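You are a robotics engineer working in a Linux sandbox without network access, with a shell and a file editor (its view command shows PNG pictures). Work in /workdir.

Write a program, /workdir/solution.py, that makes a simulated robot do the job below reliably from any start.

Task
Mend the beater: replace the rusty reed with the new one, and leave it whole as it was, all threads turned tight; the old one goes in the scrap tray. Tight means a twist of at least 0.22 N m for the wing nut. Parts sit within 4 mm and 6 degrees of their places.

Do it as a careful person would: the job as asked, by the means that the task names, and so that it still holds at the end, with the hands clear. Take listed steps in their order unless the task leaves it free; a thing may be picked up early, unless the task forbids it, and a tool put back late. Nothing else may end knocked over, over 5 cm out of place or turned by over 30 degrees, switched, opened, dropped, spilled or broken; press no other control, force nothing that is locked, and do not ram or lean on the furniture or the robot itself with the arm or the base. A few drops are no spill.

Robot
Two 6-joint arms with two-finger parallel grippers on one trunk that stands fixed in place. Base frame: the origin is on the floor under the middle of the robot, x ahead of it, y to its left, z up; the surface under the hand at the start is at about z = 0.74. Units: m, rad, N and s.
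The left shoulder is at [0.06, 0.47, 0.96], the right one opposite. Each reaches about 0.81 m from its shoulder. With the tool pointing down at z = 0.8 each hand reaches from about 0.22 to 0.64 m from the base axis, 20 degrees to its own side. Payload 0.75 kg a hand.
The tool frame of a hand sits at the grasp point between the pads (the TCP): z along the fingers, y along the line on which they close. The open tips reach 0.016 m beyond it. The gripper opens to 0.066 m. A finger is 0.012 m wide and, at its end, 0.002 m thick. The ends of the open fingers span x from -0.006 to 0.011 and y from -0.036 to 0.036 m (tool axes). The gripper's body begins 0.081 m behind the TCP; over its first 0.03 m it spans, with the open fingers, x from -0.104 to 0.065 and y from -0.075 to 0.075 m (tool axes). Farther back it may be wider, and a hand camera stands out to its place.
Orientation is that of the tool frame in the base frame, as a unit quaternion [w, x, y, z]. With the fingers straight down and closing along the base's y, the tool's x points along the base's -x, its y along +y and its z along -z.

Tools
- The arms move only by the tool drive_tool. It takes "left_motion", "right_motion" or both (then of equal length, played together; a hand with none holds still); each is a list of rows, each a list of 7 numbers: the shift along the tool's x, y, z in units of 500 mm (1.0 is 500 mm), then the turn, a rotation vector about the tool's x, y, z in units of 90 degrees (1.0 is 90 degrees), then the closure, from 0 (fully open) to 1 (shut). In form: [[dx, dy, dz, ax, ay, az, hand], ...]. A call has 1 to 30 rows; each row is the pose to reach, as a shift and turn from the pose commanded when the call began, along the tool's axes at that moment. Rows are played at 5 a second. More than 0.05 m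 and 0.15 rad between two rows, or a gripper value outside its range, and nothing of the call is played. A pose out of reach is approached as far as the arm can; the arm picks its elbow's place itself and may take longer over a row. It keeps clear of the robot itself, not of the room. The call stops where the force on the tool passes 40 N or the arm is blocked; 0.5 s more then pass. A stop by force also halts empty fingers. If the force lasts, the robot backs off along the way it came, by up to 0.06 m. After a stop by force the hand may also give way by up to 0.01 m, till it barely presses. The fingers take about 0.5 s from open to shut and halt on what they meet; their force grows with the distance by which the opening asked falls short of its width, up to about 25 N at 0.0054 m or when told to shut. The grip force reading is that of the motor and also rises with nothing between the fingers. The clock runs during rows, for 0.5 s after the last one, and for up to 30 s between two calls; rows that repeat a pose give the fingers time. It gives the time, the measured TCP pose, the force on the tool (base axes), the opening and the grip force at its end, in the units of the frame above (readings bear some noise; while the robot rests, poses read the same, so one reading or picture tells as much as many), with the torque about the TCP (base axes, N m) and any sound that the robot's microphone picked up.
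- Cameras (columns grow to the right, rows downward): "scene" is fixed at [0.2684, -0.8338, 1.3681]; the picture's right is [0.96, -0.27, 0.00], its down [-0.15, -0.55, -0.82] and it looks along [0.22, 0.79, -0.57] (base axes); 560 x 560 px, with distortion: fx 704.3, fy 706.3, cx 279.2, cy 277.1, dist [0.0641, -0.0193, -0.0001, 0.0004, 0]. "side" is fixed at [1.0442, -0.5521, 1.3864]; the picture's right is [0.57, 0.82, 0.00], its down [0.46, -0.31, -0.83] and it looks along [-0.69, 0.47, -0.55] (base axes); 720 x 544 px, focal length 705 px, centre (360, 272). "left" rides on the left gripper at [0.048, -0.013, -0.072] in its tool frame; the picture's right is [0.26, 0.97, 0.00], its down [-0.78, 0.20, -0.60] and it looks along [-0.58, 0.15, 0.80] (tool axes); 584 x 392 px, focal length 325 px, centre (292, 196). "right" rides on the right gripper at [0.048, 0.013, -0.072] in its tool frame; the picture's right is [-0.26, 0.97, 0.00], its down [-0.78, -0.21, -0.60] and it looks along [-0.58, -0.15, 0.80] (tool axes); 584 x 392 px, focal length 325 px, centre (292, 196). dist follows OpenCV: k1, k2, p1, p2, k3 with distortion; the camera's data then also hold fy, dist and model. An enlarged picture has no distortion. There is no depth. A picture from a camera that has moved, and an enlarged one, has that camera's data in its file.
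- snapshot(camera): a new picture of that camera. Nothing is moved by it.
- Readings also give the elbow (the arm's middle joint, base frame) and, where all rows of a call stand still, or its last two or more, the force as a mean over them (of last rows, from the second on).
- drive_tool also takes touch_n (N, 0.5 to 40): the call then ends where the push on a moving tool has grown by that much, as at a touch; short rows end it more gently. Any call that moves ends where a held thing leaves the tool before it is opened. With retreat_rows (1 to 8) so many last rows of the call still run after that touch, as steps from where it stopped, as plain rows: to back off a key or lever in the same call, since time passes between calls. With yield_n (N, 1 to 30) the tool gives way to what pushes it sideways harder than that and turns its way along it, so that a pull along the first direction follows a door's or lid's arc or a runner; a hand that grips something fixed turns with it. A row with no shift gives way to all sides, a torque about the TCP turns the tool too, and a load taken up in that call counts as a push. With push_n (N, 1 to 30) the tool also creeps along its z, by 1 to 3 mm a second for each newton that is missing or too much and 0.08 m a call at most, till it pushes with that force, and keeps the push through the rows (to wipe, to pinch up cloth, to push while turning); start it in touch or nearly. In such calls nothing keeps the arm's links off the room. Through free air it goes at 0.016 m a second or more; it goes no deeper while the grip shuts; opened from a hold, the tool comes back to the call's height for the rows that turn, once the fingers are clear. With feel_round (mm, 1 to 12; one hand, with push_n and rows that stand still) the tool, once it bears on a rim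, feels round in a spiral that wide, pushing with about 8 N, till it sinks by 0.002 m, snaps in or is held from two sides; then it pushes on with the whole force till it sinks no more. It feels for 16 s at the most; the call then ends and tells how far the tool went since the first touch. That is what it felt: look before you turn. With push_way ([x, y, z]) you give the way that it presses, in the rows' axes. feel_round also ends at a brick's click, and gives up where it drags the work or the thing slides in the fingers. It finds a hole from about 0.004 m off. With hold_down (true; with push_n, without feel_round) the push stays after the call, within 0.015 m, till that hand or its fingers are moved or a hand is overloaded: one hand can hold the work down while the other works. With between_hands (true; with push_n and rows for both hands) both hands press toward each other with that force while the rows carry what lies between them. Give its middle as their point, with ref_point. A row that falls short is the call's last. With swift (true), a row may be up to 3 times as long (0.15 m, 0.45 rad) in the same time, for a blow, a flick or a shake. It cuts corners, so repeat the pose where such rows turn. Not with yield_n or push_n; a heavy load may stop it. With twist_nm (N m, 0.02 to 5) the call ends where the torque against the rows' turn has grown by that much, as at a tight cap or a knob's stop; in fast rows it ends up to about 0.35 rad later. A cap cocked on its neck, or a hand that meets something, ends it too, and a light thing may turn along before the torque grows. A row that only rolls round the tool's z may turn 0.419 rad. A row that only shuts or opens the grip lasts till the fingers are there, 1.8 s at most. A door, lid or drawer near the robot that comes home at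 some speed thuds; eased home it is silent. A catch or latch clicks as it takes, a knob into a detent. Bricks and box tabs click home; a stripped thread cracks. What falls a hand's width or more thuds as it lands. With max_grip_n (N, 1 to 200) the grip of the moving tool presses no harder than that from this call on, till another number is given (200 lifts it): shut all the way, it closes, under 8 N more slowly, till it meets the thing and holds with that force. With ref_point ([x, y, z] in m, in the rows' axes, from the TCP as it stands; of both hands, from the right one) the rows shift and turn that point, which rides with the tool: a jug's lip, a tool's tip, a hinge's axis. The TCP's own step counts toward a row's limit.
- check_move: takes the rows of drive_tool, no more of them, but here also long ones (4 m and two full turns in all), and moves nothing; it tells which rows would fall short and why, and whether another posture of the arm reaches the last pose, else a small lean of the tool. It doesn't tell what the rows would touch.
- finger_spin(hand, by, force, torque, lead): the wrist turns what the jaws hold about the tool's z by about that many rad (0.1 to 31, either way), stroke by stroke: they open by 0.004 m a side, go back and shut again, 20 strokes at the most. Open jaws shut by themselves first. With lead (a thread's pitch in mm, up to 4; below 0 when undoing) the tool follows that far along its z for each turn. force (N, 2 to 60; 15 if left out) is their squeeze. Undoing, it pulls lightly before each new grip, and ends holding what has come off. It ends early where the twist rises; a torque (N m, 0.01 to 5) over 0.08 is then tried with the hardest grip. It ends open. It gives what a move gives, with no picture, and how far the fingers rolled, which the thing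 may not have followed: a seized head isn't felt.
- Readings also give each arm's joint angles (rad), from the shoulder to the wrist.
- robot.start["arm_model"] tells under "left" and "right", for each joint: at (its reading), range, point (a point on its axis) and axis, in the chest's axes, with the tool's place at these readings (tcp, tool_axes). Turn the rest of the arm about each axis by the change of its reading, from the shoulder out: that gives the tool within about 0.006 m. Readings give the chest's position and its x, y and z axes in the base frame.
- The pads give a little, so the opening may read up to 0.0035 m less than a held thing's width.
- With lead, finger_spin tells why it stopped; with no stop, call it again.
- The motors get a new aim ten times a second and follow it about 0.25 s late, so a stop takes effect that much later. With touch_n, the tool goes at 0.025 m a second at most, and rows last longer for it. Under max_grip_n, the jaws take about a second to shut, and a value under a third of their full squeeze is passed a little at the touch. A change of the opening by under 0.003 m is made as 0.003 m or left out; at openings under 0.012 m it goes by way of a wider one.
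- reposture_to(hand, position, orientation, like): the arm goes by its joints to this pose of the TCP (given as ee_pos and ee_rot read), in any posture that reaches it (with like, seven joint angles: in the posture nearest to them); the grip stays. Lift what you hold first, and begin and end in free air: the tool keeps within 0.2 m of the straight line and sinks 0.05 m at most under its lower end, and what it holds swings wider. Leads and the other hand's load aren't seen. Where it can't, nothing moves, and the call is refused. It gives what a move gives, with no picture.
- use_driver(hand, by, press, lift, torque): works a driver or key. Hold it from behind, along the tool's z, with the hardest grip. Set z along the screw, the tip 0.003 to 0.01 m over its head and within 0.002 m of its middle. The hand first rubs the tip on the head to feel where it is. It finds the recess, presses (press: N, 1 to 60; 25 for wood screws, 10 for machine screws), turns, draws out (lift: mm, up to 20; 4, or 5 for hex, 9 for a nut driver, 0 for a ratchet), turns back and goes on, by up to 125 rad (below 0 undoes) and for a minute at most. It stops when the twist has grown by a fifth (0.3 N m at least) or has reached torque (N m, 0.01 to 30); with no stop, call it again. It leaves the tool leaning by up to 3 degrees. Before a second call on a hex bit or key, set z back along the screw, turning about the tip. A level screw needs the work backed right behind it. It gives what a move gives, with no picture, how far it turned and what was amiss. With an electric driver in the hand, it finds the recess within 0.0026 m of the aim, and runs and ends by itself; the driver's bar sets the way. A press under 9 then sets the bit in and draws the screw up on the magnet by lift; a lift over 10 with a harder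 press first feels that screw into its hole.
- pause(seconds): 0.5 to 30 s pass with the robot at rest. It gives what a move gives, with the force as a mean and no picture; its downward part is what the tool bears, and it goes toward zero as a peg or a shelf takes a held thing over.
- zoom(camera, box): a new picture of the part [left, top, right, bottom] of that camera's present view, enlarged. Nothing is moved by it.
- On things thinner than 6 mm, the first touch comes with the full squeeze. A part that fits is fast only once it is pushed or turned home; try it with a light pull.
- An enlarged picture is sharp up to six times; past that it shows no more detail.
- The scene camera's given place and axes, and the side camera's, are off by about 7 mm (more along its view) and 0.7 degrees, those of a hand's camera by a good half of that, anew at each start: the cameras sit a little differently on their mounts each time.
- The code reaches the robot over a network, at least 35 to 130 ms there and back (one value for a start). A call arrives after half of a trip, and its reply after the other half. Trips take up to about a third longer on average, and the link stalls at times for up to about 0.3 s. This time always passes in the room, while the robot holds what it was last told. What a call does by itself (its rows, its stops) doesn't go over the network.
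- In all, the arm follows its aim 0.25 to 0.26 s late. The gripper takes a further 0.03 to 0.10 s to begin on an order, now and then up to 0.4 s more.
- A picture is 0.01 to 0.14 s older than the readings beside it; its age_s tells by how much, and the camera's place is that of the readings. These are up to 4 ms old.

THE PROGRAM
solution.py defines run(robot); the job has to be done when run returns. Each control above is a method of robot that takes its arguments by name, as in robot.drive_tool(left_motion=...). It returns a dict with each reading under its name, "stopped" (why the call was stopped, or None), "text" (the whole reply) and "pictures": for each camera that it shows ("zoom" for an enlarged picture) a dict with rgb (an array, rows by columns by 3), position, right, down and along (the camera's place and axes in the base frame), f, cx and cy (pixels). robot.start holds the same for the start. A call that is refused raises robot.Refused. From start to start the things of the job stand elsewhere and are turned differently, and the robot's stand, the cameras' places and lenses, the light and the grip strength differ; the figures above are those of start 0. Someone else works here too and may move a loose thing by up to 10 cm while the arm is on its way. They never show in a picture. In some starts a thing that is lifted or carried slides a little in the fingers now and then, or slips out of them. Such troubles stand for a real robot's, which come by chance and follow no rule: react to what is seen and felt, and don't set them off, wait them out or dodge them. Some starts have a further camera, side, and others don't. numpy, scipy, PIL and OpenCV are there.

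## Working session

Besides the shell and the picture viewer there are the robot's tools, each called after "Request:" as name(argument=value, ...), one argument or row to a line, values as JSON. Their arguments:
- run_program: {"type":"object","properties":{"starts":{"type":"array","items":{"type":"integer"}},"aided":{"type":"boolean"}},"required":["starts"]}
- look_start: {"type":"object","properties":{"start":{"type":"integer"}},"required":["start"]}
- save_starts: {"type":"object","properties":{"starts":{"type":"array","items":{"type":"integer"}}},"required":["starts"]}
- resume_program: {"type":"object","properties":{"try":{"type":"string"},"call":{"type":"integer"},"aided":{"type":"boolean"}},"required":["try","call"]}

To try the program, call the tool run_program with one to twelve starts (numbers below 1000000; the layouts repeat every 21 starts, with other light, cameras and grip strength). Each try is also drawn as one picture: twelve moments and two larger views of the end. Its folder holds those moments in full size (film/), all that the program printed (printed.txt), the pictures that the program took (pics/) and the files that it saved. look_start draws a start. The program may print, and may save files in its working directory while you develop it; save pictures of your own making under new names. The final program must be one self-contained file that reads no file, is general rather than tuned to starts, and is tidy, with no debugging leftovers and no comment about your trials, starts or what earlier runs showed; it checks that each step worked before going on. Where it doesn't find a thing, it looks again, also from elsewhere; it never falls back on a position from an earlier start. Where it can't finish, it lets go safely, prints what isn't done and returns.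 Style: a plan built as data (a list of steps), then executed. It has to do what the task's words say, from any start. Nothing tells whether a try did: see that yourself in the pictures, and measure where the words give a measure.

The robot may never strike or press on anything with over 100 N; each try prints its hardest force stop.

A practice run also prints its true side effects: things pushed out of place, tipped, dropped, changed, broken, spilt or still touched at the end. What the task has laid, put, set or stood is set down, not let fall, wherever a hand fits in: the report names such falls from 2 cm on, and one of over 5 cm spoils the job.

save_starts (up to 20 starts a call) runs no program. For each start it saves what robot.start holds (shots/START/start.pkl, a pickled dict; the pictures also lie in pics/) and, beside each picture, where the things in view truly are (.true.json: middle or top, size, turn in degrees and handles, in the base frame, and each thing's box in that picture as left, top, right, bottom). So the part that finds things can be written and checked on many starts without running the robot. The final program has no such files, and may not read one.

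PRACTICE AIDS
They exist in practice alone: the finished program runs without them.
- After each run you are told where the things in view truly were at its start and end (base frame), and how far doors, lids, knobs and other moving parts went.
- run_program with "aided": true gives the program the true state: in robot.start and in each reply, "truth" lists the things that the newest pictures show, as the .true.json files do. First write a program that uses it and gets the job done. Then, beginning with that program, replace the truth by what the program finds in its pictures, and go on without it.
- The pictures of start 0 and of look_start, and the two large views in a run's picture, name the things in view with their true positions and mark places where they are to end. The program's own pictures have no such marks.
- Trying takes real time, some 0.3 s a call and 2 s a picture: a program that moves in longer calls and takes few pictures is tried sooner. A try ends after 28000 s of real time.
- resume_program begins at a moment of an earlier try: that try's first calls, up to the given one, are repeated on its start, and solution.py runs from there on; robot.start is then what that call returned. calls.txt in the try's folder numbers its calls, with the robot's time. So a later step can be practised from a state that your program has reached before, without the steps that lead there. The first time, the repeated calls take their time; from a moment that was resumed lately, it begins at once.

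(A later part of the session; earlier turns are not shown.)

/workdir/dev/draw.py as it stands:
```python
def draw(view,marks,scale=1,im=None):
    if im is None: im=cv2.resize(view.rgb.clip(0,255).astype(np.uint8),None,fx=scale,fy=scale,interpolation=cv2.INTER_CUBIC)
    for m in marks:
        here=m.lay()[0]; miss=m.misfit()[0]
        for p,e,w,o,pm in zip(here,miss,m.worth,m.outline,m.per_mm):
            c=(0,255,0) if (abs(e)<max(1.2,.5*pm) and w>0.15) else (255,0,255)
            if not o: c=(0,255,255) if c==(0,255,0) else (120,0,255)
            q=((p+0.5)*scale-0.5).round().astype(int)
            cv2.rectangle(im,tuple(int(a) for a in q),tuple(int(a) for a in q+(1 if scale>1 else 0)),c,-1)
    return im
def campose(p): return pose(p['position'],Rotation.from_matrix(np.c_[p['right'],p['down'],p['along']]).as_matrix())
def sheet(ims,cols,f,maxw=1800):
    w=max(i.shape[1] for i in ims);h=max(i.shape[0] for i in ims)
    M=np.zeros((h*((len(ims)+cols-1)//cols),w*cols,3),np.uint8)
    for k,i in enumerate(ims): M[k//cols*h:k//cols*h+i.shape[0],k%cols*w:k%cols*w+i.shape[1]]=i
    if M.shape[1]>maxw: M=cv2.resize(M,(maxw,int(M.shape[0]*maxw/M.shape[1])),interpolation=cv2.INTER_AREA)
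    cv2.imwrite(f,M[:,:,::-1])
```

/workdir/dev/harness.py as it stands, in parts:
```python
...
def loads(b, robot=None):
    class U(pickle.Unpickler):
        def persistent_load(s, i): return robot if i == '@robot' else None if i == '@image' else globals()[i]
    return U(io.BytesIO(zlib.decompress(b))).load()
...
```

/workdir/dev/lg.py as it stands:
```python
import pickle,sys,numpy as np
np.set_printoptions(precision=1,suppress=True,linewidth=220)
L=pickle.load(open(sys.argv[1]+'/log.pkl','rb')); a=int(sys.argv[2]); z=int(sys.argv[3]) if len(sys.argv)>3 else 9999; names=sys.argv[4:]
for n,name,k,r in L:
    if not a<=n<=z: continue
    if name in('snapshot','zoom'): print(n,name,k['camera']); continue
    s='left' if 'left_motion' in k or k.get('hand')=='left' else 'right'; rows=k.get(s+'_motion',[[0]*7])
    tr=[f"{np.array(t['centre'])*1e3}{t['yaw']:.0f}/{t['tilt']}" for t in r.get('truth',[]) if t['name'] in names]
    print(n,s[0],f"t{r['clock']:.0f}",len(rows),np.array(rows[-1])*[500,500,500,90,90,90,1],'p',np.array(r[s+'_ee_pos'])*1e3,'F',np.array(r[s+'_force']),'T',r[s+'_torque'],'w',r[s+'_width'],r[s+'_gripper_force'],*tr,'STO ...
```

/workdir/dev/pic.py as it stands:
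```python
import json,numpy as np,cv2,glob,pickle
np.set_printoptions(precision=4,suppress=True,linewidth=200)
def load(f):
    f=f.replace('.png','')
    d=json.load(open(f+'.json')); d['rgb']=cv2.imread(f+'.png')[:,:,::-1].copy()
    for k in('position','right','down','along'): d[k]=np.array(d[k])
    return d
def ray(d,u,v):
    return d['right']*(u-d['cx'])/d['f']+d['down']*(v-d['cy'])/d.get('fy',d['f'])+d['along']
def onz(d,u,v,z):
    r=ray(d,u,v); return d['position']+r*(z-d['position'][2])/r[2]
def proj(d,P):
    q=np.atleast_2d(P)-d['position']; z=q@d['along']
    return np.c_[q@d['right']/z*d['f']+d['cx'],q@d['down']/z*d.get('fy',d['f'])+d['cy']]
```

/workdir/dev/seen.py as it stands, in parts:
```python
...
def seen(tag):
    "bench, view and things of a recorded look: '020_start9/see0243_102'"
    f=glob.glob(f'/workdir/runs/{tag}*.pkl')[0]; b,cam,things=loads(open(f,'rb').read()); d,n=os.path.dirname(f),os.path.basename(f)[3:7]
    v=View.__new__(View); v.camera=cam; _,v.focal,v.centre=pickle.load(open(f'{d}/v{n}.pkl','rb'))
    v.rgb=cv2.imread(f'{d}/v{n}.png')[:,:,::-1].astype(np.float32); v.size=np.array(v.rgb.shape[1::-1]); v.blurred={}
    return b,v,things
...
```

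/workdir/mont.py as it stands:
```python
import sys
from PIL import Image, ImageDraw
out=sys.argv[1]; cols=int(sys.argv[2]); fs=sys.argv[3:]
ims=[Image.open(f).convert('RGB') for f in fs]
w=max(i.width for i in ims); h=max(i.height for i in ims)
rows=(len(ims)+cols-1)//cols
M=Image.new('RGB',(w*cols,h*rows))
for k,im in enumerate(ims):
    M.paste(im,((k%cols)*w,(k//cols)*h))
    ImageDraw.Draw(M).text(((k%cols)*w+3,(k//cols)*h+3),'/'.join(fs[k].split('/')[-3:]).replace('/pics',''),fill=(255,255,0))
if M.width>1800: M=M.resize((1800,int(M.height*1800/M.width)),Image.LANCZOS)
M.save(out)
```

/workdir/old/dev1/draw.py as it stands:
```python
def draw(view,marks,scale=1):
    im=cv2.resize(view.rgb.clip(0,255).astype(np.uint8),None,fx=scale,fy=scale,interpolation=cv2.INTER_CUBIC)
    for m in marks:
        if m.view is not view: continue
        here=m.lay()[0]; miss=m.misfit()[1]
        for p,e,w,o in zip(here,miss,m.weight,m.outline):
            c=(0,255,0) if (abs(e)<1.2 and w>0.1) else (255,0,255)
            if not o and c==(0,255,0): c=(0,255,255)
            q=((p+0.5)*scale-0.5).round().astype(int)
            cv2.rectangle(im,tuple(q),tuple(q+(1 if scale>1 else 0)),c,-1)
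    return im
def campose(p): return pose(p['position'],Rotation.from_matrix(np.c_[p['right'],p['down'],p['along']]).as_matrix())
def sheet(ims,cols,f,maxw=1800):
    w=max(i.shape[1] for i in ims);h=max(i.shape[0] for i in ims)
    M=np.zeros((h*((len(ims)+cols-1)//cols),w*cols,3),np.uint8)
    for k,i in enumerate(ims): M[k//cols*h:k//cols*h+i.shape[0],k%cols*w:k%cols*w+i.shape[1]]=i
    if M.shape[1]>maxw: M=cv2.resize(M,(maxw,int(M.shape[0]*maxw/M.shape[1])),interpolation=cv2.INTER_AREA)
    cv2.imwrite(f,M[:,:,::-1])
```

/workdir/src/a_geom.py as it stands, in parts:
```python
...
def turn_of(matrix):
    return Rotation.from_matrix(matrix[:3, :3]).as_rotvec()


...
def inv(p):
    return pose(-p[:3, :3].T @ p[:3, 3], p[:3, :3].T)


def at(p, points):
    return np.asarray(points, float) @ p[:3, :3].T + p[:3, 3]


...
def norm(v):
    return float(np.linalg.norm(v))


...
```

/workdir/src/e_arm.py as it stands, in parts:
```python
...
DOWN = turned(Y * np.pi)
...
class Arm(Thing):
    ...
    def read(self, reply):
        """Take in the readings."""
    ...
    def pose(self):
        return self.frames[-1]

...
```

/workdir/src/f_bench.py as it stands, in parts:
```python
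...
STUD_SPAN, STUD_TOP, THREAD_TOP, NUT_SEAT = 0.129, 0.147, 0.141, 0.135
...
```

```bash
cd /workdir; export OMP_NUM_THREADS=1 OPENBLAS_NUM_THREADS=1; cat > dev/tw.py <<'EOF'
import glob,re,pickle,numpy as np,sys
from scipy.spatial.transform import Rotation as Ro
np.set_printoptions(precision=1,suppress=True,linewidth=220)
def show(d,tag,last=14):
    t=open(d+'/trace.txt').read()
    L={n:(name,k,r) for n,name,k,r in pickle.load(open(d+'/log.pkl','rb'))}
    for seg in re.split(r'\n(?=\[)',t):
        if seg.startswith(tag):
            st=re.findall(r'(\d+) stroke z([\d.]+) j(\S+) T(\S+) w(\S+) ?(STOP)?',seg); print(d,tag)
            for n,z,j,T,w,s in st[-last:]:
                r=L[int(n)][2]; side='right' if tag=='[10]' else 'left'
                nut=[x for x in r.get('truth',[]) if x['name']=='wing nut']; p=np.array(r[side+'_ee_pos'])
                x=min(nut,key=lambda x:np.linalg.norm(x['centre']-p)) if nut else {'yaw':0,'centre':p}
                jj=r[side+'_joint angles'][6]*(-1 if side=='left' else 1)
                print('  ',n,f"j{np.degrees(jj):.1f} nut{x['yaw']:.1f} sum{(np.degrees(jj)+x['yaw'])%180:.1f} T{T} w{float(w)*1e3:.1f} g{r[side+'_gripper_force']}",(p-x['centre'])*1e3,r[side+'_force'],s)
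if __name__=='__main__':
    for a in sys.argv[1:]:
        d,tag,*n=a.split(':'); show('runs/'+d,f'[{tag}]',*map(int,n))
EOF
python dev/tw.py 028_start110:10:20 028_start133:11:13 028_start135:10:15 028_start101:10:8 028_start113:11:10 028_start129:10:9
```

```text
runs/028_start110 [10]
   410 j107.9 nut-150.0 sum137.9 T0.02 w38.8 g32.7 [ 3.6 -6.9 11. ] [5.4, 6.5, 0.4] 
   412 j108.1 nut30.0 sum138.1 T0.01 w38.9 g26.6 [ 3.7 -6.4 12.3] [-0.6, 1.4, -0.7] 
   414 j70.2 nut-112.0 sum138.2 T-0.24 w38.9 g27.1 [ 2.9 -6.7 14.2] [-0.6, -1.5, 0.9] STOP
   415 j70.6 nut-112.0 sum138.6 T0.20 w38.9 g26.0 [ 2.9 -6.8 14.2] [0.0, -0.1, 1.1] 
   416 j73.7 nut-115.0 sum138.7 T0.26 w38.9 g26.5 [ 2.9 -6.7 14.2] [0.5, -0.4, 0.4] 
   417 j77.0 nut-118.0 sum139.0 T0.26 w38.9 g26.5 [ 2.8 -6.7 14.3] [0.0, -1.4, -0.2] 
   418 j80.4 nut-120.0 sum140.4 T0.27 w38.9 g26.0 [ 2.8 -6.6 14.3] [-1.2, -2.6, -1.5] 
   419 j83.5 nut-121.0 sum142.5 T0.31 w38.9 g26.2 [ 2.8 -6.6 14.3] [-0.4, -1.6, -0.3] 
   420 j87.7 nut-122.0 sum145.7 T0.24 w38.8 g32.2 [ 2.5 -6.3 14.3] [0.4, -0.1, -0.4] 
   421 j91.5 nut-122.0 sum149.5 T0.19 w38.2 g29.9 [ 2.6 -6.2 14.3] [2.5, 3.0, 0.5] 
   422 j95.4 nut-123.0 sum152.4 T0.06 w37.8 g29.1 [ 4.1 -6.9 14.3] [0.4, 0.6, 3.2] 
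   423 j99.4 nut-123.0 sum156.4 T0.04 w37.3 g27.7 [ 4.9 -8.1 14.3] [-2.5, -4.0, -0.4] 
   424 j103.4 nut-122.0 sum161.4 T-0.04 w36.4 g31.3 [ 5.6 -9.1 14.2] [3.9, 2.3, 4.8] 
   425 j106.3 nut-116.0 sum170.3 T-0.02 w31.3 g0.1 [  3.9 -12.   14.2] [1.5, 1.6, 0.0] STOP
   426 j104.4 nut-116.0 sum168.4 T-0.04 w31.3 g0.1 [  4.4 -12.5  14.1] [3.0, 4.7, 0.6] 
   442 j-102.2 nut-119.0 sum138.8 T-0.28 w38.8 g31.8 [ 3.4 -6.5 10.2] [-0.8, 0.1, 1.0] STOP
   443 j-102.4 nut-119.0 sum138.6 T0.17 w38.8 g33.0 [ 3.4 -6.4 10.2] [-2.4, -2.1, 0.1] 
   444 j-99.8 nut-121.0 sum139.2 T0.40 w38.8 g32.9 [ 3.4 -6.4 10.2] [-2.3, -3.4, -1.0] 
   445 j-96.5 nut-124.0 sum139.5 T0.39 w38.8 g32.3 [ 3.4 -6.4 10.2] [-0.3, -2.2, -0.4] 
   446 j-96.4 nut-124.0 sum139.6 T0.06 w38.8 g32.8 [ 3.4 -6.4 10.2] [-2.4, -2.5, -0.3] 
runs/028_start133 [11]
   483 j104.7 nut-55.0 sum49.7 T0.07 w38.8 g32.8 [ 0.8 -4.4 13.6] [2.5, -2.4, 0.8] 
   485 j15.2 nut-145.0 sum50.2 T-0.20 w38.8 g26.8 [ 1.3 -6.1 14.3] [0.0, 0.5, -0.1] STOP
   486 j16.2 nut-146.0 sum50.2 T0.23 w38.8 g26.3 [ 1.3 -6.1 14.3] [-0.4, 0.3, 0.4] 
   487 j19.3 nut-149.0 sum50.3 T0.27 w38.8 g26.3 [ 1.3 -6.1 14.2] [-0.7, 0.8, -0.7] 
   488 j22.0 nut-151.0 sum51.0 T0.25 w38.8 g26.4 [ 1.3 -6.2 14.3] [2.4, -2.5, 1.8] 
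   489 j25.4 nut-153.0 sum52.4 T0.34 w38.8 g26.4 [ 1.2 -6.4 14.3] [2.9, -3.8, 1.6] 
   490 j29.7 nut-154.0 sum55.7 T0.25 w38.8 g32.3 [ 0.9 -6.  14.3] [-2.2, 1.4, 0.7] 
   491 j32.4 nut-155.0 sum57.4 T0.34 w38.8 g32.7 [ 0.9 -6.  14.3] [1.6, -1.4, 0.6] 
   492 j36.7 nut-155.0 sum61.7 T0.25 w38.5 g31.4 [ 0.8 -6.1 14.2] [1.5, -2.1, 0.4] 
   493 j41.3 nut-155.0 sum66.3 T-0.01 w37.4 g28.4 [ 0.9 -5.9 14.2] [0.3, 0.2, 0.8] 
   494 j44.5 nut-155.0 sum69.5 T0.07 w37.1 g26.4 [ 0.5 -6.4 14.3] [-2.8, 1.5, 0.6] 
   495 j48.6 nut-148.0 sum80.6 T0.01 w29.4 g1.1 [ -2.1 -10.3  14.5] [-0.3, 0.9, -0.3] STOP
   496 j47.1 nut-147.0 sum80.1 T-0.03 w29.4 g0.9 [ -2.1 -10.2  14.5] [-1.0, 1.2, 0.2] 
runs/028_start135 [10]
   431 j107.7 nut-163.0 sum124.7 T0.05 w39.0 g25.0 [ 1.6 -0.4 11.5] [5.0, 2.5, -0.9] 
   433 j107.9 nut17.0 sum124.9 T0.04 w39.0 g31.2 [ 1.4 -1.1 13.3] [3.3, 2.0, 0.9] 
   435 j-27.8 nut-27.0 sum125.2 T-0.16 w39.0 g24.7 [ 1.5  0.3 13.7] [-0.1, -0.6, 2.2] STOP
   436 j-26.8 nut-28.0 sum125.2 T0.14 w39.0 g24.6 [ 1.6  0.4 13.7] [0.9, 0.2, 3.1] 
   437 j-23.6 nut-31.0 sum125.4 T0.23 w39.0 g24.8 [ 1.6  0.3 13.7] [1.4, -0.1, 1.0] 
   438 j-20.6 nut-34.0 sum125.4 T0.27 w39.0 g25.1 [ 1.6  0.3 13.7] [2.1, 0.9, 1.0] 
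   439 j-17.3 nut-36.0 sum126.7 T0.28 w39.0 g24.9 [ 1.8  0.4 13.8] [0.2, -1.5, 1.1] 
   440 j-14.1 nut-38.0 sum127.9 T0.30 w39.0 g24.8 [ 1.8  0.7 13.7] [3.3, 1.5, 1.4] 
   441 j-10.4 nut-40.0 sum129.6 T0.33 w39.0 g24.8 [ 2.6  0.5 13.8] [-0.7, -1.5, 0.1] 
   442 j-7.0 nut-40.0 sum133.0 T0.35 w38.6 g30.7 [ 2.9  0.7 13.8] [-0.4, -2.1, 0.0] 
   443 j-2.4 nut-41.0 sum136.6 T0.13 w38.6 g30.1 [ 2.6  0.3 13.8] [-1.3, -2.3, -0.3] 
   444 j0.8 nut-41.0 sum139.8 T0.12 w38.2 g29.0 [ 3.   0.5 13.7] [-1.1, 0.1, 0.0] 
   445 j5.0 nut-40.0 sum145.0 T-0.00 w37.1 g25.4 [ 3.   0.4 13.7] [0.8, 0.9, -0.8] 
   446 j9.2 nut-33.0 sum156.2 T-0.05 w31.2 g0.5 [ 6.7 -0.7 14.4] [-0.9, -1.3, -1.1] STOP
   447 j7.6 nut-33.0 sum154.6 T-0.09 w31.6 g0.9 [ 5.8  0.5 14.3] [1.7, 2.0, 0.1] 
runs/028_start101 [10]
   377 j106.2 nut-151.0 sum135.2 T0.03 w38.9 g32.9 [ 3.2 -5.  12.2] [4.7, 4.4, 0.0] 
   379 j106.1 nut30.0 sum136.1 T0.08 w38.9 g26.3 [ 2.7 -2.7 13.3] [0.1, 2.4, -0.2] 
   381 j48.6 nut-92.0 sum136.6 T-0.17 w38.9 g26.3 [ 2.1 -4.3 13.6] [-1.0, -0.8, -0.6] STOP
   382 j49.2 nut-93.0 sum136.2 T0.20 w38.9 g26.4 [ 2.1 -4.3 13.5] [-1.6, -2.9, -0.3] 
   383 j52.4 nut-96.0 sum136.4 T0.27 w38.9 g26.1 [ 2.1 -4.3 13.5] [-1.4, -1.7, -0.7] 
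   384 j55.6 nut-99.0 sum136.6 T0.33 w38.9 g26.7 [ 2.1 -4.3 13.5] [0.2, -2.3, -0.1] 
   385 j58.8 nut-102.0 sum136.8 T0.37 w38.9 g26.1 [ 2.  -4.2 13.5] [-0.2, -1.7, 0.3] 
   386 j59.0 nut-102.0 sum137.0 T0.03 w38.9 g26.1 [ 2.  -4.2 13.5] [-2.4, -1.0, 0.6] 
runs/028_start113 [11]
   527 j106.3 nut118.0 sum44.3 T0.08 w38.9 g27.0 [-1.9 -1.1 13. ] [5.9, -5.5, 0.0] 
   529 j106.9 nut-61.0 sum45.9 T0.05 w38.9 g26.3 [-0.8 -0.1 18.1] [0.8, -2.8, 0.4] 
   531 j-12.4 nut-121.0 sum46.6 T-0.14 w38.8 g32.2 [-1.6 -0.5 18.7] [0.8, 0.0, 0.4] STOP
   532 j-11.5 nut-122.0 sum46.5 T0.15 w38.8 g32.9 [-1.6 -0.4 18.5] [-1.8, 1.0, -0.8] 
   533 j-8.3 nut-125.0 sum46.7 T0.24 w38.8 g32.7 [-1.6 -0.4 18.5] [-0.2, 0.2, -0.3] 
   534 j-4.6 nut-129.0 sum46.4 T0.28 w38.8 g32.9 [-1.6 -0.4 18.5] [-1.6, 1.1, -0.2] 
   535 j-1.7 nut-132.0 sum46.3 T0.33 w38.8 g32.3 [-1.7 -0.4 18.5] [-1.4, 0.4, 0.7] 
   536 j1.3 nut-135.0 sum46.3 T0.32 w38.8 g33.3 [-1.7 -0.4 18.6] [-3.0, 3.2, 0.3] 
   537 j4.5 nut-138.0 sum46.5 T0.44 w38.8 g32.5 [-1.7 -0.5 18.6] [-1.2, 0.9, 0.1] 
   538 j4.7 nut-138.0 sum46.7 T0.10 w38.8 g32.6 [-1.7 -0.5 18.6] [-0.9, 1.3, 0.2] 
runs/028_start129 [10]
   446 j108.3 nut31.0 sum139.3 T0.10 w39.1 g26.6 [ 2.8 -4.4 11.2] [1.0, 1.3, 1.1] 
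   448 j69.6 nut-109.0 sum140.6 T-0.20 w38.9 g32.5 [ 3.  -3.9 12.4] [0.0, -1.3, 0.6] STOP
   449 j70.2 nut-109.0 sum141.2 T0.20 w38.9 g32.9 [ 3.  -3.9 12.4] [-0.6, -0.9, 0.1] 
   450 j73.3 nut-112.0 sum141.3 T0.24 w38.9 g32.3 [ 3.  -3.9 12.4] [3.8, 3.4, 4.1] 
   451 j76.8 nut-116.0 sum140.8 T0.26 w38.9 g32.9 [ 3.  -3.9 12.4] [3.3, 4.9, 5.0] 
   452 j79.7 nut-119.0 sum140.7 T0.31 w38.9 g32.6 [ 3.  -3.9 12.4] [1.5, 1.4, 2.3] 
   453 j83.1 nut-121.0 sum142.1 T0.36 w38.9 g32.6 [ 2.9 -3.9 12.4] [1.9, 2.1, 1.7] 
   454 j86.4 nut-123.0 sum143.4 T0.40 w38.9 g32.7 [ 2.9 -3.9 12.3] [3.1, 3.9, 2.7] 
   455 j86.7 nut-123.0 sum143.7 T0.08 w38.9 g32.7 [ 2.9 -3.9 12.4] [-2.8, -3.5, 0.4] 
```

```bash
cd /workdir; export OMP_NUM_THREADS=1 OPENBLAS_NUM_THREADS=1; cat dev/seen.py; cat dev/env.py; ls runs/028_start110 | head -20; ls runs/028_start110 | wc -l; df -h /workdir | tail -1
```

```text
exec(open('/workdir/dev/env.py').read())
import os
def seen(tag):
    "bench, view and things of a recorded look: '020_start9/see0243_102'"
    f=glob.glob(f'/workdir/runs/{tag}*.pkl')[0]; b,cam,things=loads(open(f,'rb').read()); d,n=os.path.dirname(f),os.path.basename(f)[3:7]
    v=View.__new__(View); v.camera=cam; _,v.focal,v.centre=pickle.load(open(f'{d}/v{n}.pkl','rb'))
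    v.rgb=cv2.imread(f'{d}/v{n}.png')[:,:,::-1].astype(np.float32); v.size=np.array(v.rgb.shape[1::-1]); v.blurred={}
    return b,v,things
def shown(b,v,g,scale=1):
    st=b.belief.state(); b.belief.restore(g.state); im=draw(v,g.marks,scale); b.belief.restore(st); return im
def moved(b,v,g,t):
    st=b.belief.state(); rel=inv(v.camera.pose)@t.pose; b.belief.restore(g.state); d=err(v.camera.pose@rel,t.pose); b.belief.restore(st); return d
def raw2(d,n,state):
    d='/workdir/runs/'+d; b=loads(open(glob.glob(f'{d}/{state}*.pkl')[0],'rb').read()); name,focal,centre=pickle.load(open(f'{d}/v{n:04d}.pkl','rb'))
    L={i:r for i,t,k,r in pickle.load(open(d+'/log.pkl','rb'))}; r=L[max(i for i in L if i<=n and 'left_ee_pos' in L[i])]
    for a in b.arms: a.read(r)
    b.truth={t['name']:t for t in L[n].get('truth',r.get('truth',[]))}
    cam=[t for t in b.belief.things if t.name==name][0]
    return b,View(dict(f=focal[0],fy=focal[1],cx=centre[0]+.5,cy=centre[1]+.5,rgb=cv2.imread(f'{d}/v{n:04d}.png')[:,:,::-1]),cam)
def state(d,tag):
    return loads(open(sorted(glob.glob(f'/workdir/runs/{d}/state{tag}*.pkl'))[0],'rb').read())
def plan_view(b,extra=(),k=1200):
    "top view: x up, y left"
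    im=np.zeros((int(.6*k),int(1.1*k),3),np.uint8); px=lambda p:np.c_[(.55-p[:,1])*k,(.7-p[:,0])*k].astype(np.int32)
    for p in px(b.mat.cells[b.mat.bare>0]): cv2.circle(im,tuple(map(int,p)),4,(30,80,30),-1)
    S=[(s,(255,255,255)) for t in b.belief.things if t.name not in ROBOT_PARTS for s in t.solids()]+[(s,(90,90,255)) for s in b.keep_out+[(FURNITURE[1:],b.table.pose)]]+[(s,(255,200,0)) for s in extra]
    for (shape,where),c in S:
        for part in shape: cv2.polylines(im,[cv2.convexHull(px(at(where,part.corners)))],True,c,1)
    return im
import glob,sys
sys.path.insert(0,'/workdir/dev')
from pic import load
import pickle,json,time
for f in sorted(glob.glob('/workdir/src/*.py')): exec(compile(open(f).read(),f,'exec'))
exec(open('/workdir/dev/draw.py').read())
np.set_printoptions(precision=2,suppress=True,linewidth=200)
def harness():
    exec(open('/workdir/dev/harness.py').read().split('_see, _view, _k')[0],globals())
harness()
calls.txt
film
film.png
log.pkl
pics
printed.txt
see0007_001.jpg
see0007_001.pkl
see0007_002.jpg
see0007_002.pkl
see0009_003.jpg
see0009_003.pkl
see0009_004.jpg
see0009_004.pkl
see0011_005.jpg
see0011_005.pkl
see0011_006.jpg
see0011_006.pkl
see0014_007.jpg
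see0014_007.pkl
847
/dev/vda        252G  7.1G   75G   9% /
```

```bash
cd /workdir; export OMP_NUM_THREADS=1 OPENBLAS_NUM_THREADS=1; cat > dev/tw2.py <<'EOF'
exec(open('/workdir/dev/seen.py').read())
import re
np.set_printoptions(precision=1,suppress=True,linewidth=220)
for d in sys.argv[1:]:
    t=open(d+'/trace.txt').read()
    L={n:(name,k,r) for n,name,k,r in pickle.load(open(d+'/log.pkl','rb'))}
    sees=sorted(glob.glob(d+'/see*.pkl'))
    for seg in re.split(r'\n(?=\[)',t):
        if not seg.startswith(('[10]','[11]')): continue
        side='right' if seg.startswith('[10]') else 'left'
        st=re.findall(r'(\d+) stroke z([\d.]+) j(\S+) T(\S+) w(\S+) ?(STOP)?',seg)
        runs=[]
        for n,z,j,T,w,s in st:
            n=int(n); k=L[n][1]
            if 'twist_nm' in k: continue
            if runs and runs[-1][-1][0]==n-1: runs[-1].append((n,float(T)))
            else: runs.append([(n,float(T))])
        for run in runs:
            n0=run[0][0]
            try: b,cam,things=loads(open([f for f in sees if int(os.path.basename(f)[3:7])<n0][-1],'rb').read())
            except Exception as e: print(e); continue
            arm=getattr(b,side); arm.read(L[n0][2]); nut=b.nuts[side]
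            base=b.frame.pose@pose((0,STUD_SPAN*(1 if side=='left' else -1),NUT_SEAT))
            rel=inv(arm.pose)@base; out=[]; s0=None
            for n,T in run[:-1]:
                r=L[n][2]; p=np.array(r[side+'_ee_pos']); nn=[x for x in r.get('truth',[]) if x['name']=='wing nut']
                x=min(nn,key=lambda x:np.linalg.norm(x['centre']-p)) if nn else {'yaw':0}; jj=np.degrees(r[side+'_joint angles'][6])*(-1 if side=='left' else 1)
                s=jj+x['yaw']; s0=s if s0 is None else s0; out.append(f'{T:.2f}/{(s-s0+90)%180-90:.0f}')
            print(d[-8:],side[0],'g',L[run[1 if len(run)>1 else 0][0]][2][side+'_gripper_force'],'hub',at(rel,Z*.015)*1e3,'tilt',turn_of(DOWN@rel)[:2]*0+rel[:2,2]*57.3,' '.join(out))
EOF
python dev/tw2.py runs/028_* runs/026* runs/025* runs/022_start1{02,08,15}
```

```text
start100 r g 28.7 hub [-2.7  2.9  8.6] tilt [-0.8  0.4] 0.16/0 0.25/0 0.34/0 0.40/0
start100 l g 28.7 hub [-0.3  0.1 10. ] tilt [-2. -1.] 0.18/0 0.24/0 0.26/0 0.35/0 0.37/1
start101 r g 26.1 hub [-2.5  1.8  9.2] tilt [-0.2  0.9] 0.20/0 0.27/0 0.33/0 0.37/1
start101 l g 32.7 hub [-1.  -3.2  9.7] tilt [-0.8 -0.6] 0.17/0 0.31/1 0.34/-0 0.37/0
start104 r g 28.7 hub [-0.8  1.1 10. ] tilt [-1.   1.2] 0.13/0 0.26/1 0.34/0 0.42/0
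start104 l g 23.0 hub [-2.1  0.4  8.9] tilt [-0.9 -0.6] 0.23/0 0.21/0 0.28/0 0.33/2 0.40/2
start110 r g 26.5 hub [-0.5  1.8 11.2] tilt [0.6 1.3] 0.20/0 0.26/0 0.26/0 0.27/2 0.31/4 0.24/7 0.19/11 0.06/14 0.04/18 -0.04/23 -0.02/32
start110 r g 32.9 hub [ 0.4 -0.2  6.3] tilt [ 0.3 -0.7] 0.17/0 0.40/1 0.39/1
start110 l g 33.6 hub [-2.   2.   9.7] tilt [-1.1  1.2] 0.20/0 0.26/0 0.30/1 0.33/1 0.37/2
start113 r g 26.6 hub [-3.7  1.4  9.8] tilt [-0.8  1.2] 0.17/0 0.23/0 0.29/0 0.30/0 0.36/1 0.44/2
start113 l g 32.7 hub [ 0.7 -0.1 12.4] tilt [-1.4 -0.2] 0.15/0 0.24/0 0.28/-0 0.33/-0 0.32/-0 0.44/0
start118 r g 26.6 hub [-3.8 -0.7  8.6] tilt [-0.3 -0.3] 0.20/0 0.22/0 0.30/1 0.32/1 0.37/3
start118 l g 26.7 hub [-0.3 -2.   9. ] tilt [-0.5 -1.4] 0.28/0 0.30/0 0.39/1
start124 r g 27.3 hub [ 0.3 -0.1  8.2] tilt [-2.9  0.7] 0.28/0 0.26/-0 0.33/0 0.40/1
start124 l g 32.6 hub [ 0.1  2.2 10.2] tilt [-2.3  0.4] 0.21/0 0.27/0 0.36/-0 0.45/0
start129 r g 32.3 hub [-3.   1.8 10.2] tilt [-0.9  2.5] 0.20/0 0.24/0 0.26/-0 0.31/-0 0.36/1 0.40/2
start129 l g 32.7 hub [-1.   0.7 12. ] tilt [-1.6 -0.3] 0.22/0 0.29/-0 0.32/-0 0.33/1 0.43/3
start133 r g 32.6 hub [0.4 1.  8.7] tilt [1.7 0.9] 0.25/0 0.30/0 0.35/0 0.41/0
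start133 l g 26.3 hub [ 0.   2.2 10.1] tilt [-2.   0.7] 0.23/0 0.27/0 0.25/1 0.34/2 0.25/5 0.34/7 0.25/12 -0.01/16 0.07/19 0.01/30
start135 r g 24.8 hub [ 0.2 -0.1 10.6] tilt [-1.3 -0.4] 0.14/0 0.23/0 0.27/0 0.28/2 0.30/3 0.33/4 0.35/8 0.13/11 0.12/15 -0.00/20 -0.05/31
start135 l g 24.8 hub [-0.5 -1.3 10.3] tilt [-0.7 -0.7] 0.21/0 0.27/1 0.34/0 0.37/1
start140 r g 27.0 hub [-1.   0.1  4.1] tilt [0.1 0.2] 0.18/0 0.27/0 0.38/0 0.34/0 0.40/2
start140 l g 25.9 hub [ 0.7 -0.7  7. ] tilt [-0.6  1.5] 0.18/0 0.17/-0 0.31/0 0.30/-0 0.34/1 0.37/0
start117 r g 30.5 hub [ 0.6  1.2 10.8] tilt [-0.5  1. ] 0.17/0 0.24/-0 0.29/0 0.32/0 0.38/1
start117 l g 28.7 hub [ 0.9  0.3 11.6] tilt [-2.6  0. ] 0.24/0 0.25/-0 0.39/1 0.38/1
start105 r g 26.5 hub [-1.1 -0.2  9. ] tilt [-0.2 -0.6] 0.20/0 0.21/0 0.25/0 0.27/1 0.38/1 0.38/2
start105 l g 33.0 hub [-2.4 -0.7 10.3] tilt [-0.7 -1.2] 0.23/0 0.30/0 0.33/0 0.41/1
start102 r g 33.1 hub [-1.1  1.9  9.8] tilt [-0.3  0.9] 0.24/0 0.28/-0 0.34/0 0.36/0 0.38/0
start102 l g 26.4 hub [-4.  2. 10.] tilt [0.1 0.4] 0.14/0 0.24/0 0.24/-0 0.30/1 0.37/1 0.42/1
start108 r g 33.2 hub [ 1.1  3.2 10.1] tilt [-0.3  2.4] 0.23/0 0.31/0 0.29/0 0.36/0 0.41/1
start108 l g 27.6 hub [-1.7 -0.6  9.8] tilt [-1.4  1. ] 0.18/0 0.18/0 0.24/1 0.35/0 0.30/1 0.40/2 0.27/6 0.17/9 0.03/14 0.05/21
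start115 r g 27.0 hub [ 0.7  0.3 11. ] tilt [0.7 0.1] 0.02/0 0.01/0 0.03/1
start115 r g 27.1 hub [-2.1  2.6  9.9] tilt [0.7 0.6] 0.23/0 0.30/0 0.35/0 0.43/1
start115 l g 32.8 hub [-1.3  0.3 11.8] tilt [-1.7 -0.1] 0.22/0 0.26/0 0.41/-0 0.38/-0
```

```bash
cd /workdir; export OMP_NUM_THREADS=1 OPENBLAS_NUM_THREADS=1; sed -n '/^\[8\]/,/^\[9\]/p' runs/028_start129/trace.txt | cut -c1-150; python dev/lg.py runs/028_start129 222 238 'new reed' 'loom beater' | cut -c1-260
```

```text
[8] set the new reed in the frame call 204 t 534
214 shut_on right new reed w0.007
216 see_load True w0.007 [  19.69   -0.36   67.7   117.47 -117.41  -18.88]
219 see_load True w0.007 [  18.96   -0.25   68.36  117.6  -118.2   -18.03]
220 see_load True w0.007 [  18.75   -0.29   68.    117.67 -118.18  -18.  ]
223 see_load True w0.007 [  18.51   -0.19   68.21  117.61 -118.15  -17.74]
224 see_load True w0.007 [  19.34   -0.28   68.42  117.62 -117.91  -17.86]
226 see_load True w0.007 [  19.17   -0.09   68.56  117.51 -117.88  -17.68]
227 see_load True w0.007 [  18.94   -0.35   68.59  117.65 -117.87  -17.78]
227 align [ 0.54  0.65 -1.41  0.92  0.65 -0.89]
230 see_load True w0.007 [  18.93   -0.07   68.72  117.67 -117.69  -17.59]
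231 see_load True w0.007 [  18.34   -0.38   69.79  118.14 -118.07  -17.25]
234 see_load True w0.007 [  18.9    -0.13   67.75  117.91 -117.39  -18.01]
235 see_load True w0.007 [  18.91    0.06   67.67  117.92 -117.32  -18.  ]
235 TROUBLE ('the new reed has caught on the frame',) fit_reed>fit>enter>g>align
241 see_load True w0.007 [  18.48   -0.12   69.18  117.98 -117.95  -17.65]
242 see_load True w0.007 [  18.48   -0.51   67.98  117.91 -117.96  -18.17]
245 see_load True w0.007 [  17.81   -0.55   68.65  118.   -118.21  -17.77]
246 see_load True w0.007 [  18.15   -0.48   68.2   117.93 -118.05  -18.01]
248 see_load True w0.007 [  18.21   -0.53   68.41  118.03 -118.19  -17.8 ]
249 see_load True w0.007 [  17.9    -0.47   68.25  118.07 -118.24  -17.78]
249 align [-0.84  0.17  0.72 -0.42  0.17 -0.62]
253 see_load True w0.007 [  17.97   -0.43   67.89  118.1  -118.13  -17.84]
254 see_load True w0.007 [  17.85   -0.36   67.99  118.17 -117.97  -17.86]
257 see_load True w0.007 [  17.99   -0.37   67.98  117.9  -117.99  -18.08]
258 see_load True w0.007 [  18.02   -0.05   67.91  117.86 -117.82  -17.95]
261 see_load True w0.007 [  18.18   -0.4    67.65  117.77 -117.93  -18.5 ]
262 see_load True w0.007 [  18.17   -0.17   67.76  117.73 -117.84  -18.34]
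262 TROUBLE ('the new reed has caught on the frame',) fit_reed>fit>enter>g>align
269 see_load True w0.007 [  18.51    0.41   68.06  118.08 -118.23  -16.63]
270 see_load True w0.007 [  19.08   -0.06   67.78  118.38 -118.27  -16.76]
273 see_load True w0.007 [  18.55   -0.02   68.26  118.17 -118.31  -16.72]
274 see_load True w0.007 [  18.26   -0.11   68.32  118.22 -118.33  -16.74]
278 see_load True w0.007 [  18.22    0.03   68.28  118.27 -118.32  -16.61]
279 see_load True w0.007 [  18.1    -0.26   68.3   118.39 -118.53  -16.57]
279 align [ 0.26  0.69  1.19 -0.28  0.7  -0.55]
284 see_load True w0.007 [  18.52   -0.04   68.32  118.26 -118.27  -16.6 ]
285 see_load True w0.007 [  18.18   -0.42   68.39  118.56 -118.53  -16.41]
288 see_load True w0.007 [  18.84   -0.23   67.89  117.85 -118.01  -17.48]
289 see_load True w0.007 [  18.73   -0.2    67.83  118.03 -118.09  -17.73]
294 see_load True w0.007 [  18.75   -0.3    67.66  117.87 -118.26  -17.88]
295 see_load True w0.007 [  18.6    -0.25   67.84  118.   -118.14  -17.89]
300 see_load True w0.007 [  18.9    -0.45   67.52  118.1  -117.92  -18.34]
301 see_load True w0.007 [  18.9    -0.22   67.58  118.   -117.87  -18.12]
301 TROUBLE ('the new reed has caught on the frame',) fit_reed>fit>enter>g>align
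307 see_load True w0.007 [  18.73    0.03   68.84  118.21 -118.12  -17.41]
308 see_load True w0.007 [  18.46   -0.42   68.58  118.26 -118.28  -17.59]
311 see_load True w0.007 [  18.23   -0.42   68.91  118.28 -118.49  -17.34]
312 see_load True w0.007 [  18.72   -0.47   67.87  118.25 -118.24  -17.7 ]
315 see_load True w0.007 [  18.36   -0.5    68.38  118.33 -118.48  -17.4 ]
316 see_load True w0.007 [  17.76   -0.48   68.23  118.43 -118.54  -17.34]
316 align [-0.3   0.58  0.93 -0.02  0.58  0.02]
319 see_load True w0.007 [  17.97   -0.44   67.89  118.54 -118.34  -17.39]
320 see_load True w0.007 [  17.78   -0.41   67.97  118.59 -118.22  -17.35]
323 see_load True w0.007 [  17.63   -0.78   68.41  118.51 -118.44  -17.82]
324 see_load True w0.007 [  17.69   -0.31   68.35  118.28 -118.46  -17.39]
326 see_load True w0.007 [  17.65   -0.62   68.51  118.51 -118.47  -17.74]
327 see_load True w0.007 [  17.65   -0.26   68.5   118.32 -118.4   -17.36]
327 align [ 0.66  0.14 -0.7   0.42  0.14 -0.45]
329 see_load True w0.007 [  17.37   -0.14   68.81  118.69 -118.35  -17.05]
330 see_load True w0.007 [  17.66   -0.09   67.43  118.38 -118.06  -17.37]
[9] put the cap back call 335 t 822
222 r t575 2 [-2.1  2.7  2.4 -0.1  0.  -0.6  1. ] p [353.6  35.7 922.1] F [ -6.2 -12.   -3.4] T [0.01, -0.05, 0.0] w 0.007 33.1 [352.  41. 901.]-93/0 [353.  40. 813.]-93/0  
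223 zoom left
224 snapshot right
225 r t582 9 [ 4.3 -0.6  4.6  0.1  0.3  0.1  1. ] p [354.2  35.8 919.5] F [-3.8 -6.2 -1.6] T [0.15, -0.19, -0.04] w 0.007 33.2 [353.  41. 898.]-93/1 [353.  40. 813.]-93/0  
226 zoom left
227 snapshot right
228 r t588 9 [ 1.2  0.9  1.6  0.  -0.1  0.1  1. ] p [353.4  35.1 917.3] F [2.6 3.8 2.5] T [-0.26, 0.07, 0.06] w 0.007 33.3 [352.  40. 896.]-93/0 [353.  40. 813.]-93/0  
229 r t590 4 [ 1.8  0.3  6.4 -0.  -0.   0.   1. ] p [354.3  35.5 913.5] F [0.9 1.8 3. ] T [-0.26, 0.1, 0.05] w 0.007 32.9 [353.  41. 892.]-93/0 [353.  40. 813.]-93/0  
230 zoom left
231 snapshot right
232 l t597 5 [ 41.8  -7.  111.1   1.    9.6  -0.8   0. ] p [200.4 119.3 886.6] F [-1.5  6.1  1.1] T [0.11, -0.12, 0.05] w 0.0659 0.1 [352.  40. 890.]-93/0 [353.  40. 813.]-93/0  
233 r t600 13 [12.8  2.8 53.6 -0.2  0.6 -0.5  1. ] p [354.6  36.4 858.6] F [1.5 1.1 2. ] T [-0.27, 0.1, 0.05] w 0.007 32.8 [354.  41. 837.]-93/1 [353.  40. 813.]-93/0  
234 zoom left
235 snapshot right
236 l t611 3 [0.  0.  0.  0.  0.  0.  0.2] p [200.9 117.8 887.1] F [-1.4  0.9  2.8] T [0.14, -0.06, 0.21] w 0.056 0.1 [353.  40. 833.]-93/1 [353.  40. 813.]-93/0  
237 l t613 7 [-44.9   2.  -55.9   0.   -2.   -0.4   0.2] p [204.2 118.2 949.4] F [ 0.9 -2.3 -4.8] T [-0.15, 0.0, -0.11] w 0.056 0.0 [353.  40. 833.]-93/1 [353.  40. 813.]-93/0  
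238 r t616 14 [-23.   -4.7 -83.9   1.2  -1.    0.4   1. ] p [353.3  34.  919.9] F [ 0.6  1.2 -6.9] T [0.24, -0.09, -0.03] w 0.007 33.1 [352.  39. 898.]-93/2 [353.  40. 813.]-93/0  
```

```bash
cd /workdir; export OMP_NUM_THREADS=1 OPENBLAS_NUM_THREADS=1; python dev/lg.py runs/028_start113 266 277 'new reed'  | cut -c1-230; grep -h "^see027[0-6]" runs/028_start113/sees.txt | cut -c1-200; echo; python dev/lg.py runs/028_start118 276 285 'new reed' | cut -c1-230;  grep -h "^see028[0-4]" runs/028_start118/sees.txt | cut -c1-200; echo; python dev/lg.py runs/028_start140 232 247 'new reed' | cut -c1-230;  grep -h "^see024[0-6]" runs/028_start140/sees.txt | cut -c1-200; sed -n '/^\[8\]/,/^\[9\]/p' runs/028_start140/trace.txt | cut -c1-150 | head -24
```

```text
266 r t712 9 [-0.5 -0.3 -1.  -0.  -0.1 -0.1  1. ] p [357.4  24.7 917.1] F [1.5 2.4 2.6] T [-0.25, 0.09, 0.02] w 0.0064 33.3 [356.  24. 897.]-91/0  
267 r t714 5 [ 1.1 -0.1  8.2  0.  -0.  -0.1  1. ] p [357.   25.2 909.1] F [1.9 1.5 2. ] T [-0.21, 0.07, 0.03] w 0.0064 33.2 [356.  25. 890.]-91/0  
268 zoom left
269 snapshot right
270 l t719 4 [30.2  6.5 94.4 -0.1 -0.6 -0.7  0. ] p [242.4  65.4 882.2] F [-0.9 -2.   3.6] T [0.12, -0.05, 0.19] w 0.0658 0.0 [355.  24. 888.]-91/0  
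271 r t722 13 [ 7.3  1.7 56.5 -0.4  0.1 -0.1  1. ] p [354.5  24.3 851.8] F [1.7 2.6 2. ] T [-0.24, 0.05, 0.01] w 0.0064 32.9 [354.  24. 832.]-91/0  
272 snapshot left
273 snapshot right
274 r t727 2 [ 0.1 -0.3  2.7  0.2 -0.2 -0.1  1. ] p [354.5  24.7 848.9] F [ 1.2 -1.   1. ] T [-0.24, 0.04, 0.04] w 0.0064 32.5 [354.  24. 829.]-91/0  
275 snapshot left
276 snapshot right
277 l t733 3 [0.  0.  0.  0.  0.  0.  0.2] p [242.3  66.5 880.1] F [0.3 1.6 2.8] T [-0.1, 0.19, -0.03] w 0.0557 0.1 [353.  24. 828.]-91/0  
see0272_113 left  beater ok=True n=70 share=0.89 surprise=2.5 moved=[-0.09  0.28 -1.05  0.4  -0.17 -0.62] prior=[2.29 3.2  2.47 0.39 0.4  0.54] 0.8s
see0272_114 left  new reed ok=True n=124 share=0.96 surprise=4.4 moved=[-0.37 -0.04  1.21 -0.63  0.12  0.05] prior=[0.93 1.09 0.89 0.48 0.39 0.43] 0.1s
see0273_115 right beater ok=True n=60 share=1.00 surprise=2.2 moved=[-0.12  0.22  0.71  0.07 -0.05  0.09] prior=[0.48 1.13 0.51 0.14 0.13 0.23] 0.1s
see0273_116 right new reed ok=True n=41 share=1.00 surprise=0.4 moved=[-0.07  0.02 -0.04  0.02 -0.04 -0.04] prior=[0.26 1.03 0.39 0.22 0.27 0.27] 0.1s
see0275_117 left  beater ok=True n=150 share=0.80 surprise=1.7 moved=[-0.4  -0.28  0.4  -0.13  0.07  0.06] prior=[1.38 1.38 0.34 0.11 0.14 0.56] 0.9s
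see0275_118 left  new reed ok=True n=118 share=0.98 surprise=0.6 moved=[ 0.08 -0.16 -0.19 -0.13 -0.04 -0.13] prior=[0.45 0.46 0.39 0.33 0.37 0.37] 0.0s
see0276_119 right new reed ok=True n=41 share=1.00 surprise=0.1 moved=[-0.08  0.02 -0.01  0.01  0.09  0.04] prior=[0.28 1.03 0.37 0.2  0.28 0.25] 0.0s

276 zoom left
277 snapshot right
278 r t732 2 [-1.1  3.4  2.3 -1.1 -0.2  0.3  1. ] p [341.  -39.  858.5] F [-4.8 -6.8 -1. ] T [0.11, -0.16, -0.01] w 0.007 32.5 [339. -36. 833.]-68/0  
279 r t733 2 [ 0.8  1.1  2.7 -0.4  0.3  0.   1. ] p [340.3 -40.2 855.5] F [ -6.7 -10.   -1.6] T [0.14, -0.11, 0.02] w 0.007 32.5 [338. -38. 830.]-68/1  
280 zoom left
281 snapshot right
282 r t739 5 [ 1.4  1.7 12.7 -0.3  0.2  0.   1. ] p [340.4 -40.3 847.2] F [1.8 1.  2. ] T [-0.06, 0.03, 0.02] w 0.007 32.9 [338. -38. 821.]-69/0  
283 zoom left
284 snapshot right
285 l t747 3 [0.  0.  0.  0.  0.  0.  0.2] p [177.8 -10.1 887. ] F [0.2 2.1 0.2] T [-0.07, -0.05, -0.11] w 0.0562 0.0 [338. -38. 820.]-69/0  
see0281_119 right beater ok=True n=71 share=0.99 surprise=1.8 moved=[ 0.22  0.3   0.62  0.07 -0.08  0.01] prior=[0.84 1.57 0.47 0.14 0.12 0.32] 0.1s
see0281_120 right new reed ok=True n=58 share=0.99 surprise=0.0 moved=[ 0.07 -0.02  0.05 -0.02 -0.05  0.03] prior=[0.55 1.06 0.54 0.44 0.35 0.36] 0.5s
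see0284_121 right new reed ok=True n=38 share=0.99 surprise=0.0 moved=[-0.   -0.02  0.04 -0.01 -0.02 -0.  ] prior=[0.55 1.1  0.57 0.51 0.36 0.36] 0.4s

232 r t648 9 [ 0.7  0.5  2.5 -0.  -0.4 -0.   1. ] p [ 354.6 -116.2  922.1] F [0.1 0.6 1.9] T [-0.2, 0.12, 0.0] w 0.0066 33.1 [ 354. -107.  897.]-83/0  
233 r t650 9 [-1.  -0.2  0.4 -0.2  0.1  0.1  1. ] p [ 353.8 -117.7  920.5] F [-0.3 -0.3  1.2] T [-0.1, 0.05, 0.02] w 0.0066 32.7 [ 353. -108.  895.]-83/0  
234 r t652 4 [-0.3  0.6  5.9 -0.  -0.   0.1  1. ] p [ 354.1 -117.2  915. ] F [1.1 1.2 2. ] T [-0.16, 0.1, 0.04] w 0.0066 33.1 [ 354. -107.  889.]-83/0  
235 zoom left
236 snapshot right
237 l t655 4 [ 44.2  -0.7 112.3  -0.2   9.8  -0.2   0. ] p [200.4 -59.3 884.2] F [-1.8  8.6  0.9] T [0.15, -0.12, 0.12] w 0.0655 0.1 [ 353. -108.  888.]-83/0  
238 r t659 13 [-2.6  7.  56.1 -0.4 -0.4  0.4  1. ] p [ 355.5 -117.2  859.7] F [-1.2 -1.1 -0.1] T [0.07, 0.02, 0.0] w 0.0066 33.4 [ 354. -107.  834.]-82/0  
239 zoom left
240 snapshot right
241 r t671 2 [-0.   6.3  5.3 -0.   1.2 -0.   1. ] p [ 359.1 -115.9  853.3] F [0.6 1.  3.8] T [-0.3, 0.15, -0.04] w 0.0066 33.2 [ 357. -106.  828.]-82/1  
242 r t672 2 [-0.8  1.7 -0.2 -0.1  0.1 -0.4  1. ] p [ 359.  -115.9  853.2] F [-2.8 -1.4  1.7] T [-0.18, -0.02, -0.03] w 0.0066 32.7 [ 357. -106.  828.]-82/1  
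243 r t673 2 [-0.8  1.8 -0.2 -0.2  0.1 -0.4  1. ] p [ 359.5 -116.1  853. ] F [-4.7 -2.3  2.7] T [-0.29, 0.13, -0.08] w 0.0066 33.5 [ 357. -106.  828.]-82/1  
244 r t674 2 [-0.7  1.5 -0.1 -0.1  0.1 -0.2  1. ] p [ 361.6 -116.2  852.4] F [1.2 3.2 2.6] T [-0.25, 0.17, -0.06] w 0.0066 33.3 [ 358. -106.  827.]-82/3  
245 zoom left
246 snapshot right
247 l t686 3 [0.  0.  0.  0.  0.  0.  0.2] p [200.1 -61.3 883.6] F [0.  3.  0.3] T [-0.22, 0.15, -0.1] w 0.0558 0.0 [ 358. -107.  826.]-82/3  
see0240_101 right new reed ok=True n=37 share=0.98 surprise=1.5 moved=[ 0.01 -0.48 -2.13 -0.47  0.01 -0.05] prior=[0.45 2.01 1.89 1.21 0.31 0.3 ] 0.4s
see0245_102 left  beater ok=True n=178 share=0.92 surprise=0.8 moved=[ 0.09 -0.13  0.08 -0.01  0.08 -0.14] prior=[0.65 0.62 0.39 0.1  0.15 0.26] 0.1s
[8] set the new reed in the frame call 208 t 590
216 shut_on right new reed w0.0066
218 see_load True w0.0066 [  4.31   0.91  68.67 127.26 126.88  -1.38]
222 see_load True w0.0066 [  4.51   0.88  69.73 126.89 126.86  -0.89]
223 see_load True w0.0066 [  4.66   1.11  68.66 127.25 126.5   -1.07]
226 see_load True w0.0066 [  5.01   1.04  68.8  127.71 126.19  -0.84]
227 see_load True w0.0066 [  4.92   1.02  68.91 127.47 126.34  -0.89]
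230 see_load True w0.0066 [  5.05   0.93  69.11 127.46 126.43  -0.86]
231 see_load True w0.0066 [  5.1    1.08  68.93 127.51 126.3   -0.99]
231 align [-0.26 -0.33  0.23 -0.4  -0.33 -1.33]
235 see_load True w0.0066 [  5.24   0.95  69.02 127.61 126.36  -0.85]
236 see_load True w0.0066 [  5.27   1.11  68.92 127.62 126.25  -0.99]
239 see_load True w0.0066 [  3.27   1.13  64.99 127.08 126.4   -0.46]
240 see_load True w0.0066 [  2.8    1.08  67.12 126.83 126.27   0.14]
245 see_load False w0.0066 [  2.57   1.1   67.16 126.79 126.29   0.11]
246 see_load False w0.0066 [  2.57   1.1   67.16 126.79 126.29   0.11]
246 TROUBLE ('the new reed does not show',) fit>enter>g>align>watch
252 see_load True w0.0066 [  2.63   1.23  70.66 126.69 125.96   0.34]
253 see_load False w0.0066 [  2.64   0.78  70.92 126.6  126.27   0.73]
256 see_load True w0.0066 [  2.82   0.33  70.96 126.53 126.59   1.17]
257 see_load False w0.0066 [  2.8   -0.61  71.25 126.57 127.08   1.96]
260 see_load True w0.0066 [  2.87  -0.74  71.17 126.68 127.06   2.14]
261 see_load False w0.0066 [  2.94  -0.99  71.33 126.74 127.12   2.36]
261 align [-0.1   0.48  0.62 -0.21  0.48  0.61]
```

```bash
cd /workdir; export OMP_NUM_THREADS=1 OPENBLAS_NUM_THREADS=1; python mont.py /tmp/m.png 3 runs/028_start113/see0272_113.jpg runs/028_start113/see0275_117.jpg runs/028_start113/v0276.png runs/028_start118/v0280.png runs/028_start118/v0283.png runs/028_start118/v0284.png runs/028_start140/v0239.png runs/028_start140/v0240.png runs/028_start140/see0245_102.jpg runs/028_start140/v0246.png runs/028_start140/v0253.png runs/028_start129/see0234*.jpg | tail -1; sed -n '/^\[8\]/,/^\[9\]/p' runs/028_start140/trace.txt | cut -c1-150 | tail -n +25
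```

```text
264 see_load True w0.0066 [  2.79  -1.22  71.19 127.03 127.15   2.66]
265 see_load True w0.0066 [ -1.83  -3.49  66.4  126.58 125.85   7.87]
267 see_load True w0.0066 [   2.24   -3.33   69.78 -127.32 -125.89   -3.66]
268 see_load True w0.0066 [   2.19   -3.72   69.96 -127.16 -125.89   -3.91]
272 see_load True w0.0066 [   2.44   -3.59   70.21 -127.46 -125.68   -3.82]
273 see_load True w0.0066 [   2.38   -3.64   70.17 -127.47 -125.61   -3.89]
273 align [-0.82 -0.54 -0.98  0.57 -0.53 -0.06]
277 see_load True w0.0066 [   2.41   -3.49   70.33 -127.55 -125.49   -3.69]
278 see_load True w0.0066 [   2.39   -3.57   70.32 -127.58 -125.39   -3.77]
281 see_load True w0.0066 [   2.15   -3.43   67.43 -127.63 -125.96   -4.17]
282 see_load True w0.0066 [   2.12   -3.71   67.75 -127.29 -126.02   -4.67]
285 see_load True w0.0066 [   2.25   -3.67   67.9  -127.26 -126.25   -4.67]
286 see_load True w0.0066 [   2.61   -3.81   67.52 -127.01 -126.33   -4.98]
286 align [ 1.72  0.44 -0.94 -0.92  0.46 -1.05]
288 see_load True w0.0066 [   2.63   -3.92   67.44 -126.85 -126.62   -5.29]
289 see_load True w0.0066 [   2.6    -4.23   67.45 -126.84 -126.42   -5.47]
291 see_load True w0.0066 [   2.83   -4.14   67.28 -126.86 -126.65   -5.49]
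292 see_load True w0.0066 [   3.01   -4.02   67.06 -126.87 -126.63   -5.48]
295 see_load True w0.0066 [   3.19   -3.94   67.24 -126.94 -126.71   -5.43]
296 see_load True w0.0066 [   3.33   -3.97   67.06 -126.91 -126.65   -5.5 ]
296 align [-0.64 -0.22  0.6   0.1  -0.22  0.35]
298 see_load True w0.0066 [   3.34   -4.06   67.08 -126.69 -126.77   -5.54]
299 see_load True w0.0066 [   3.4    -4.06   66.98 -126.64 -126.76   -5.57]
[9] put the cap back call 304 t 836
```

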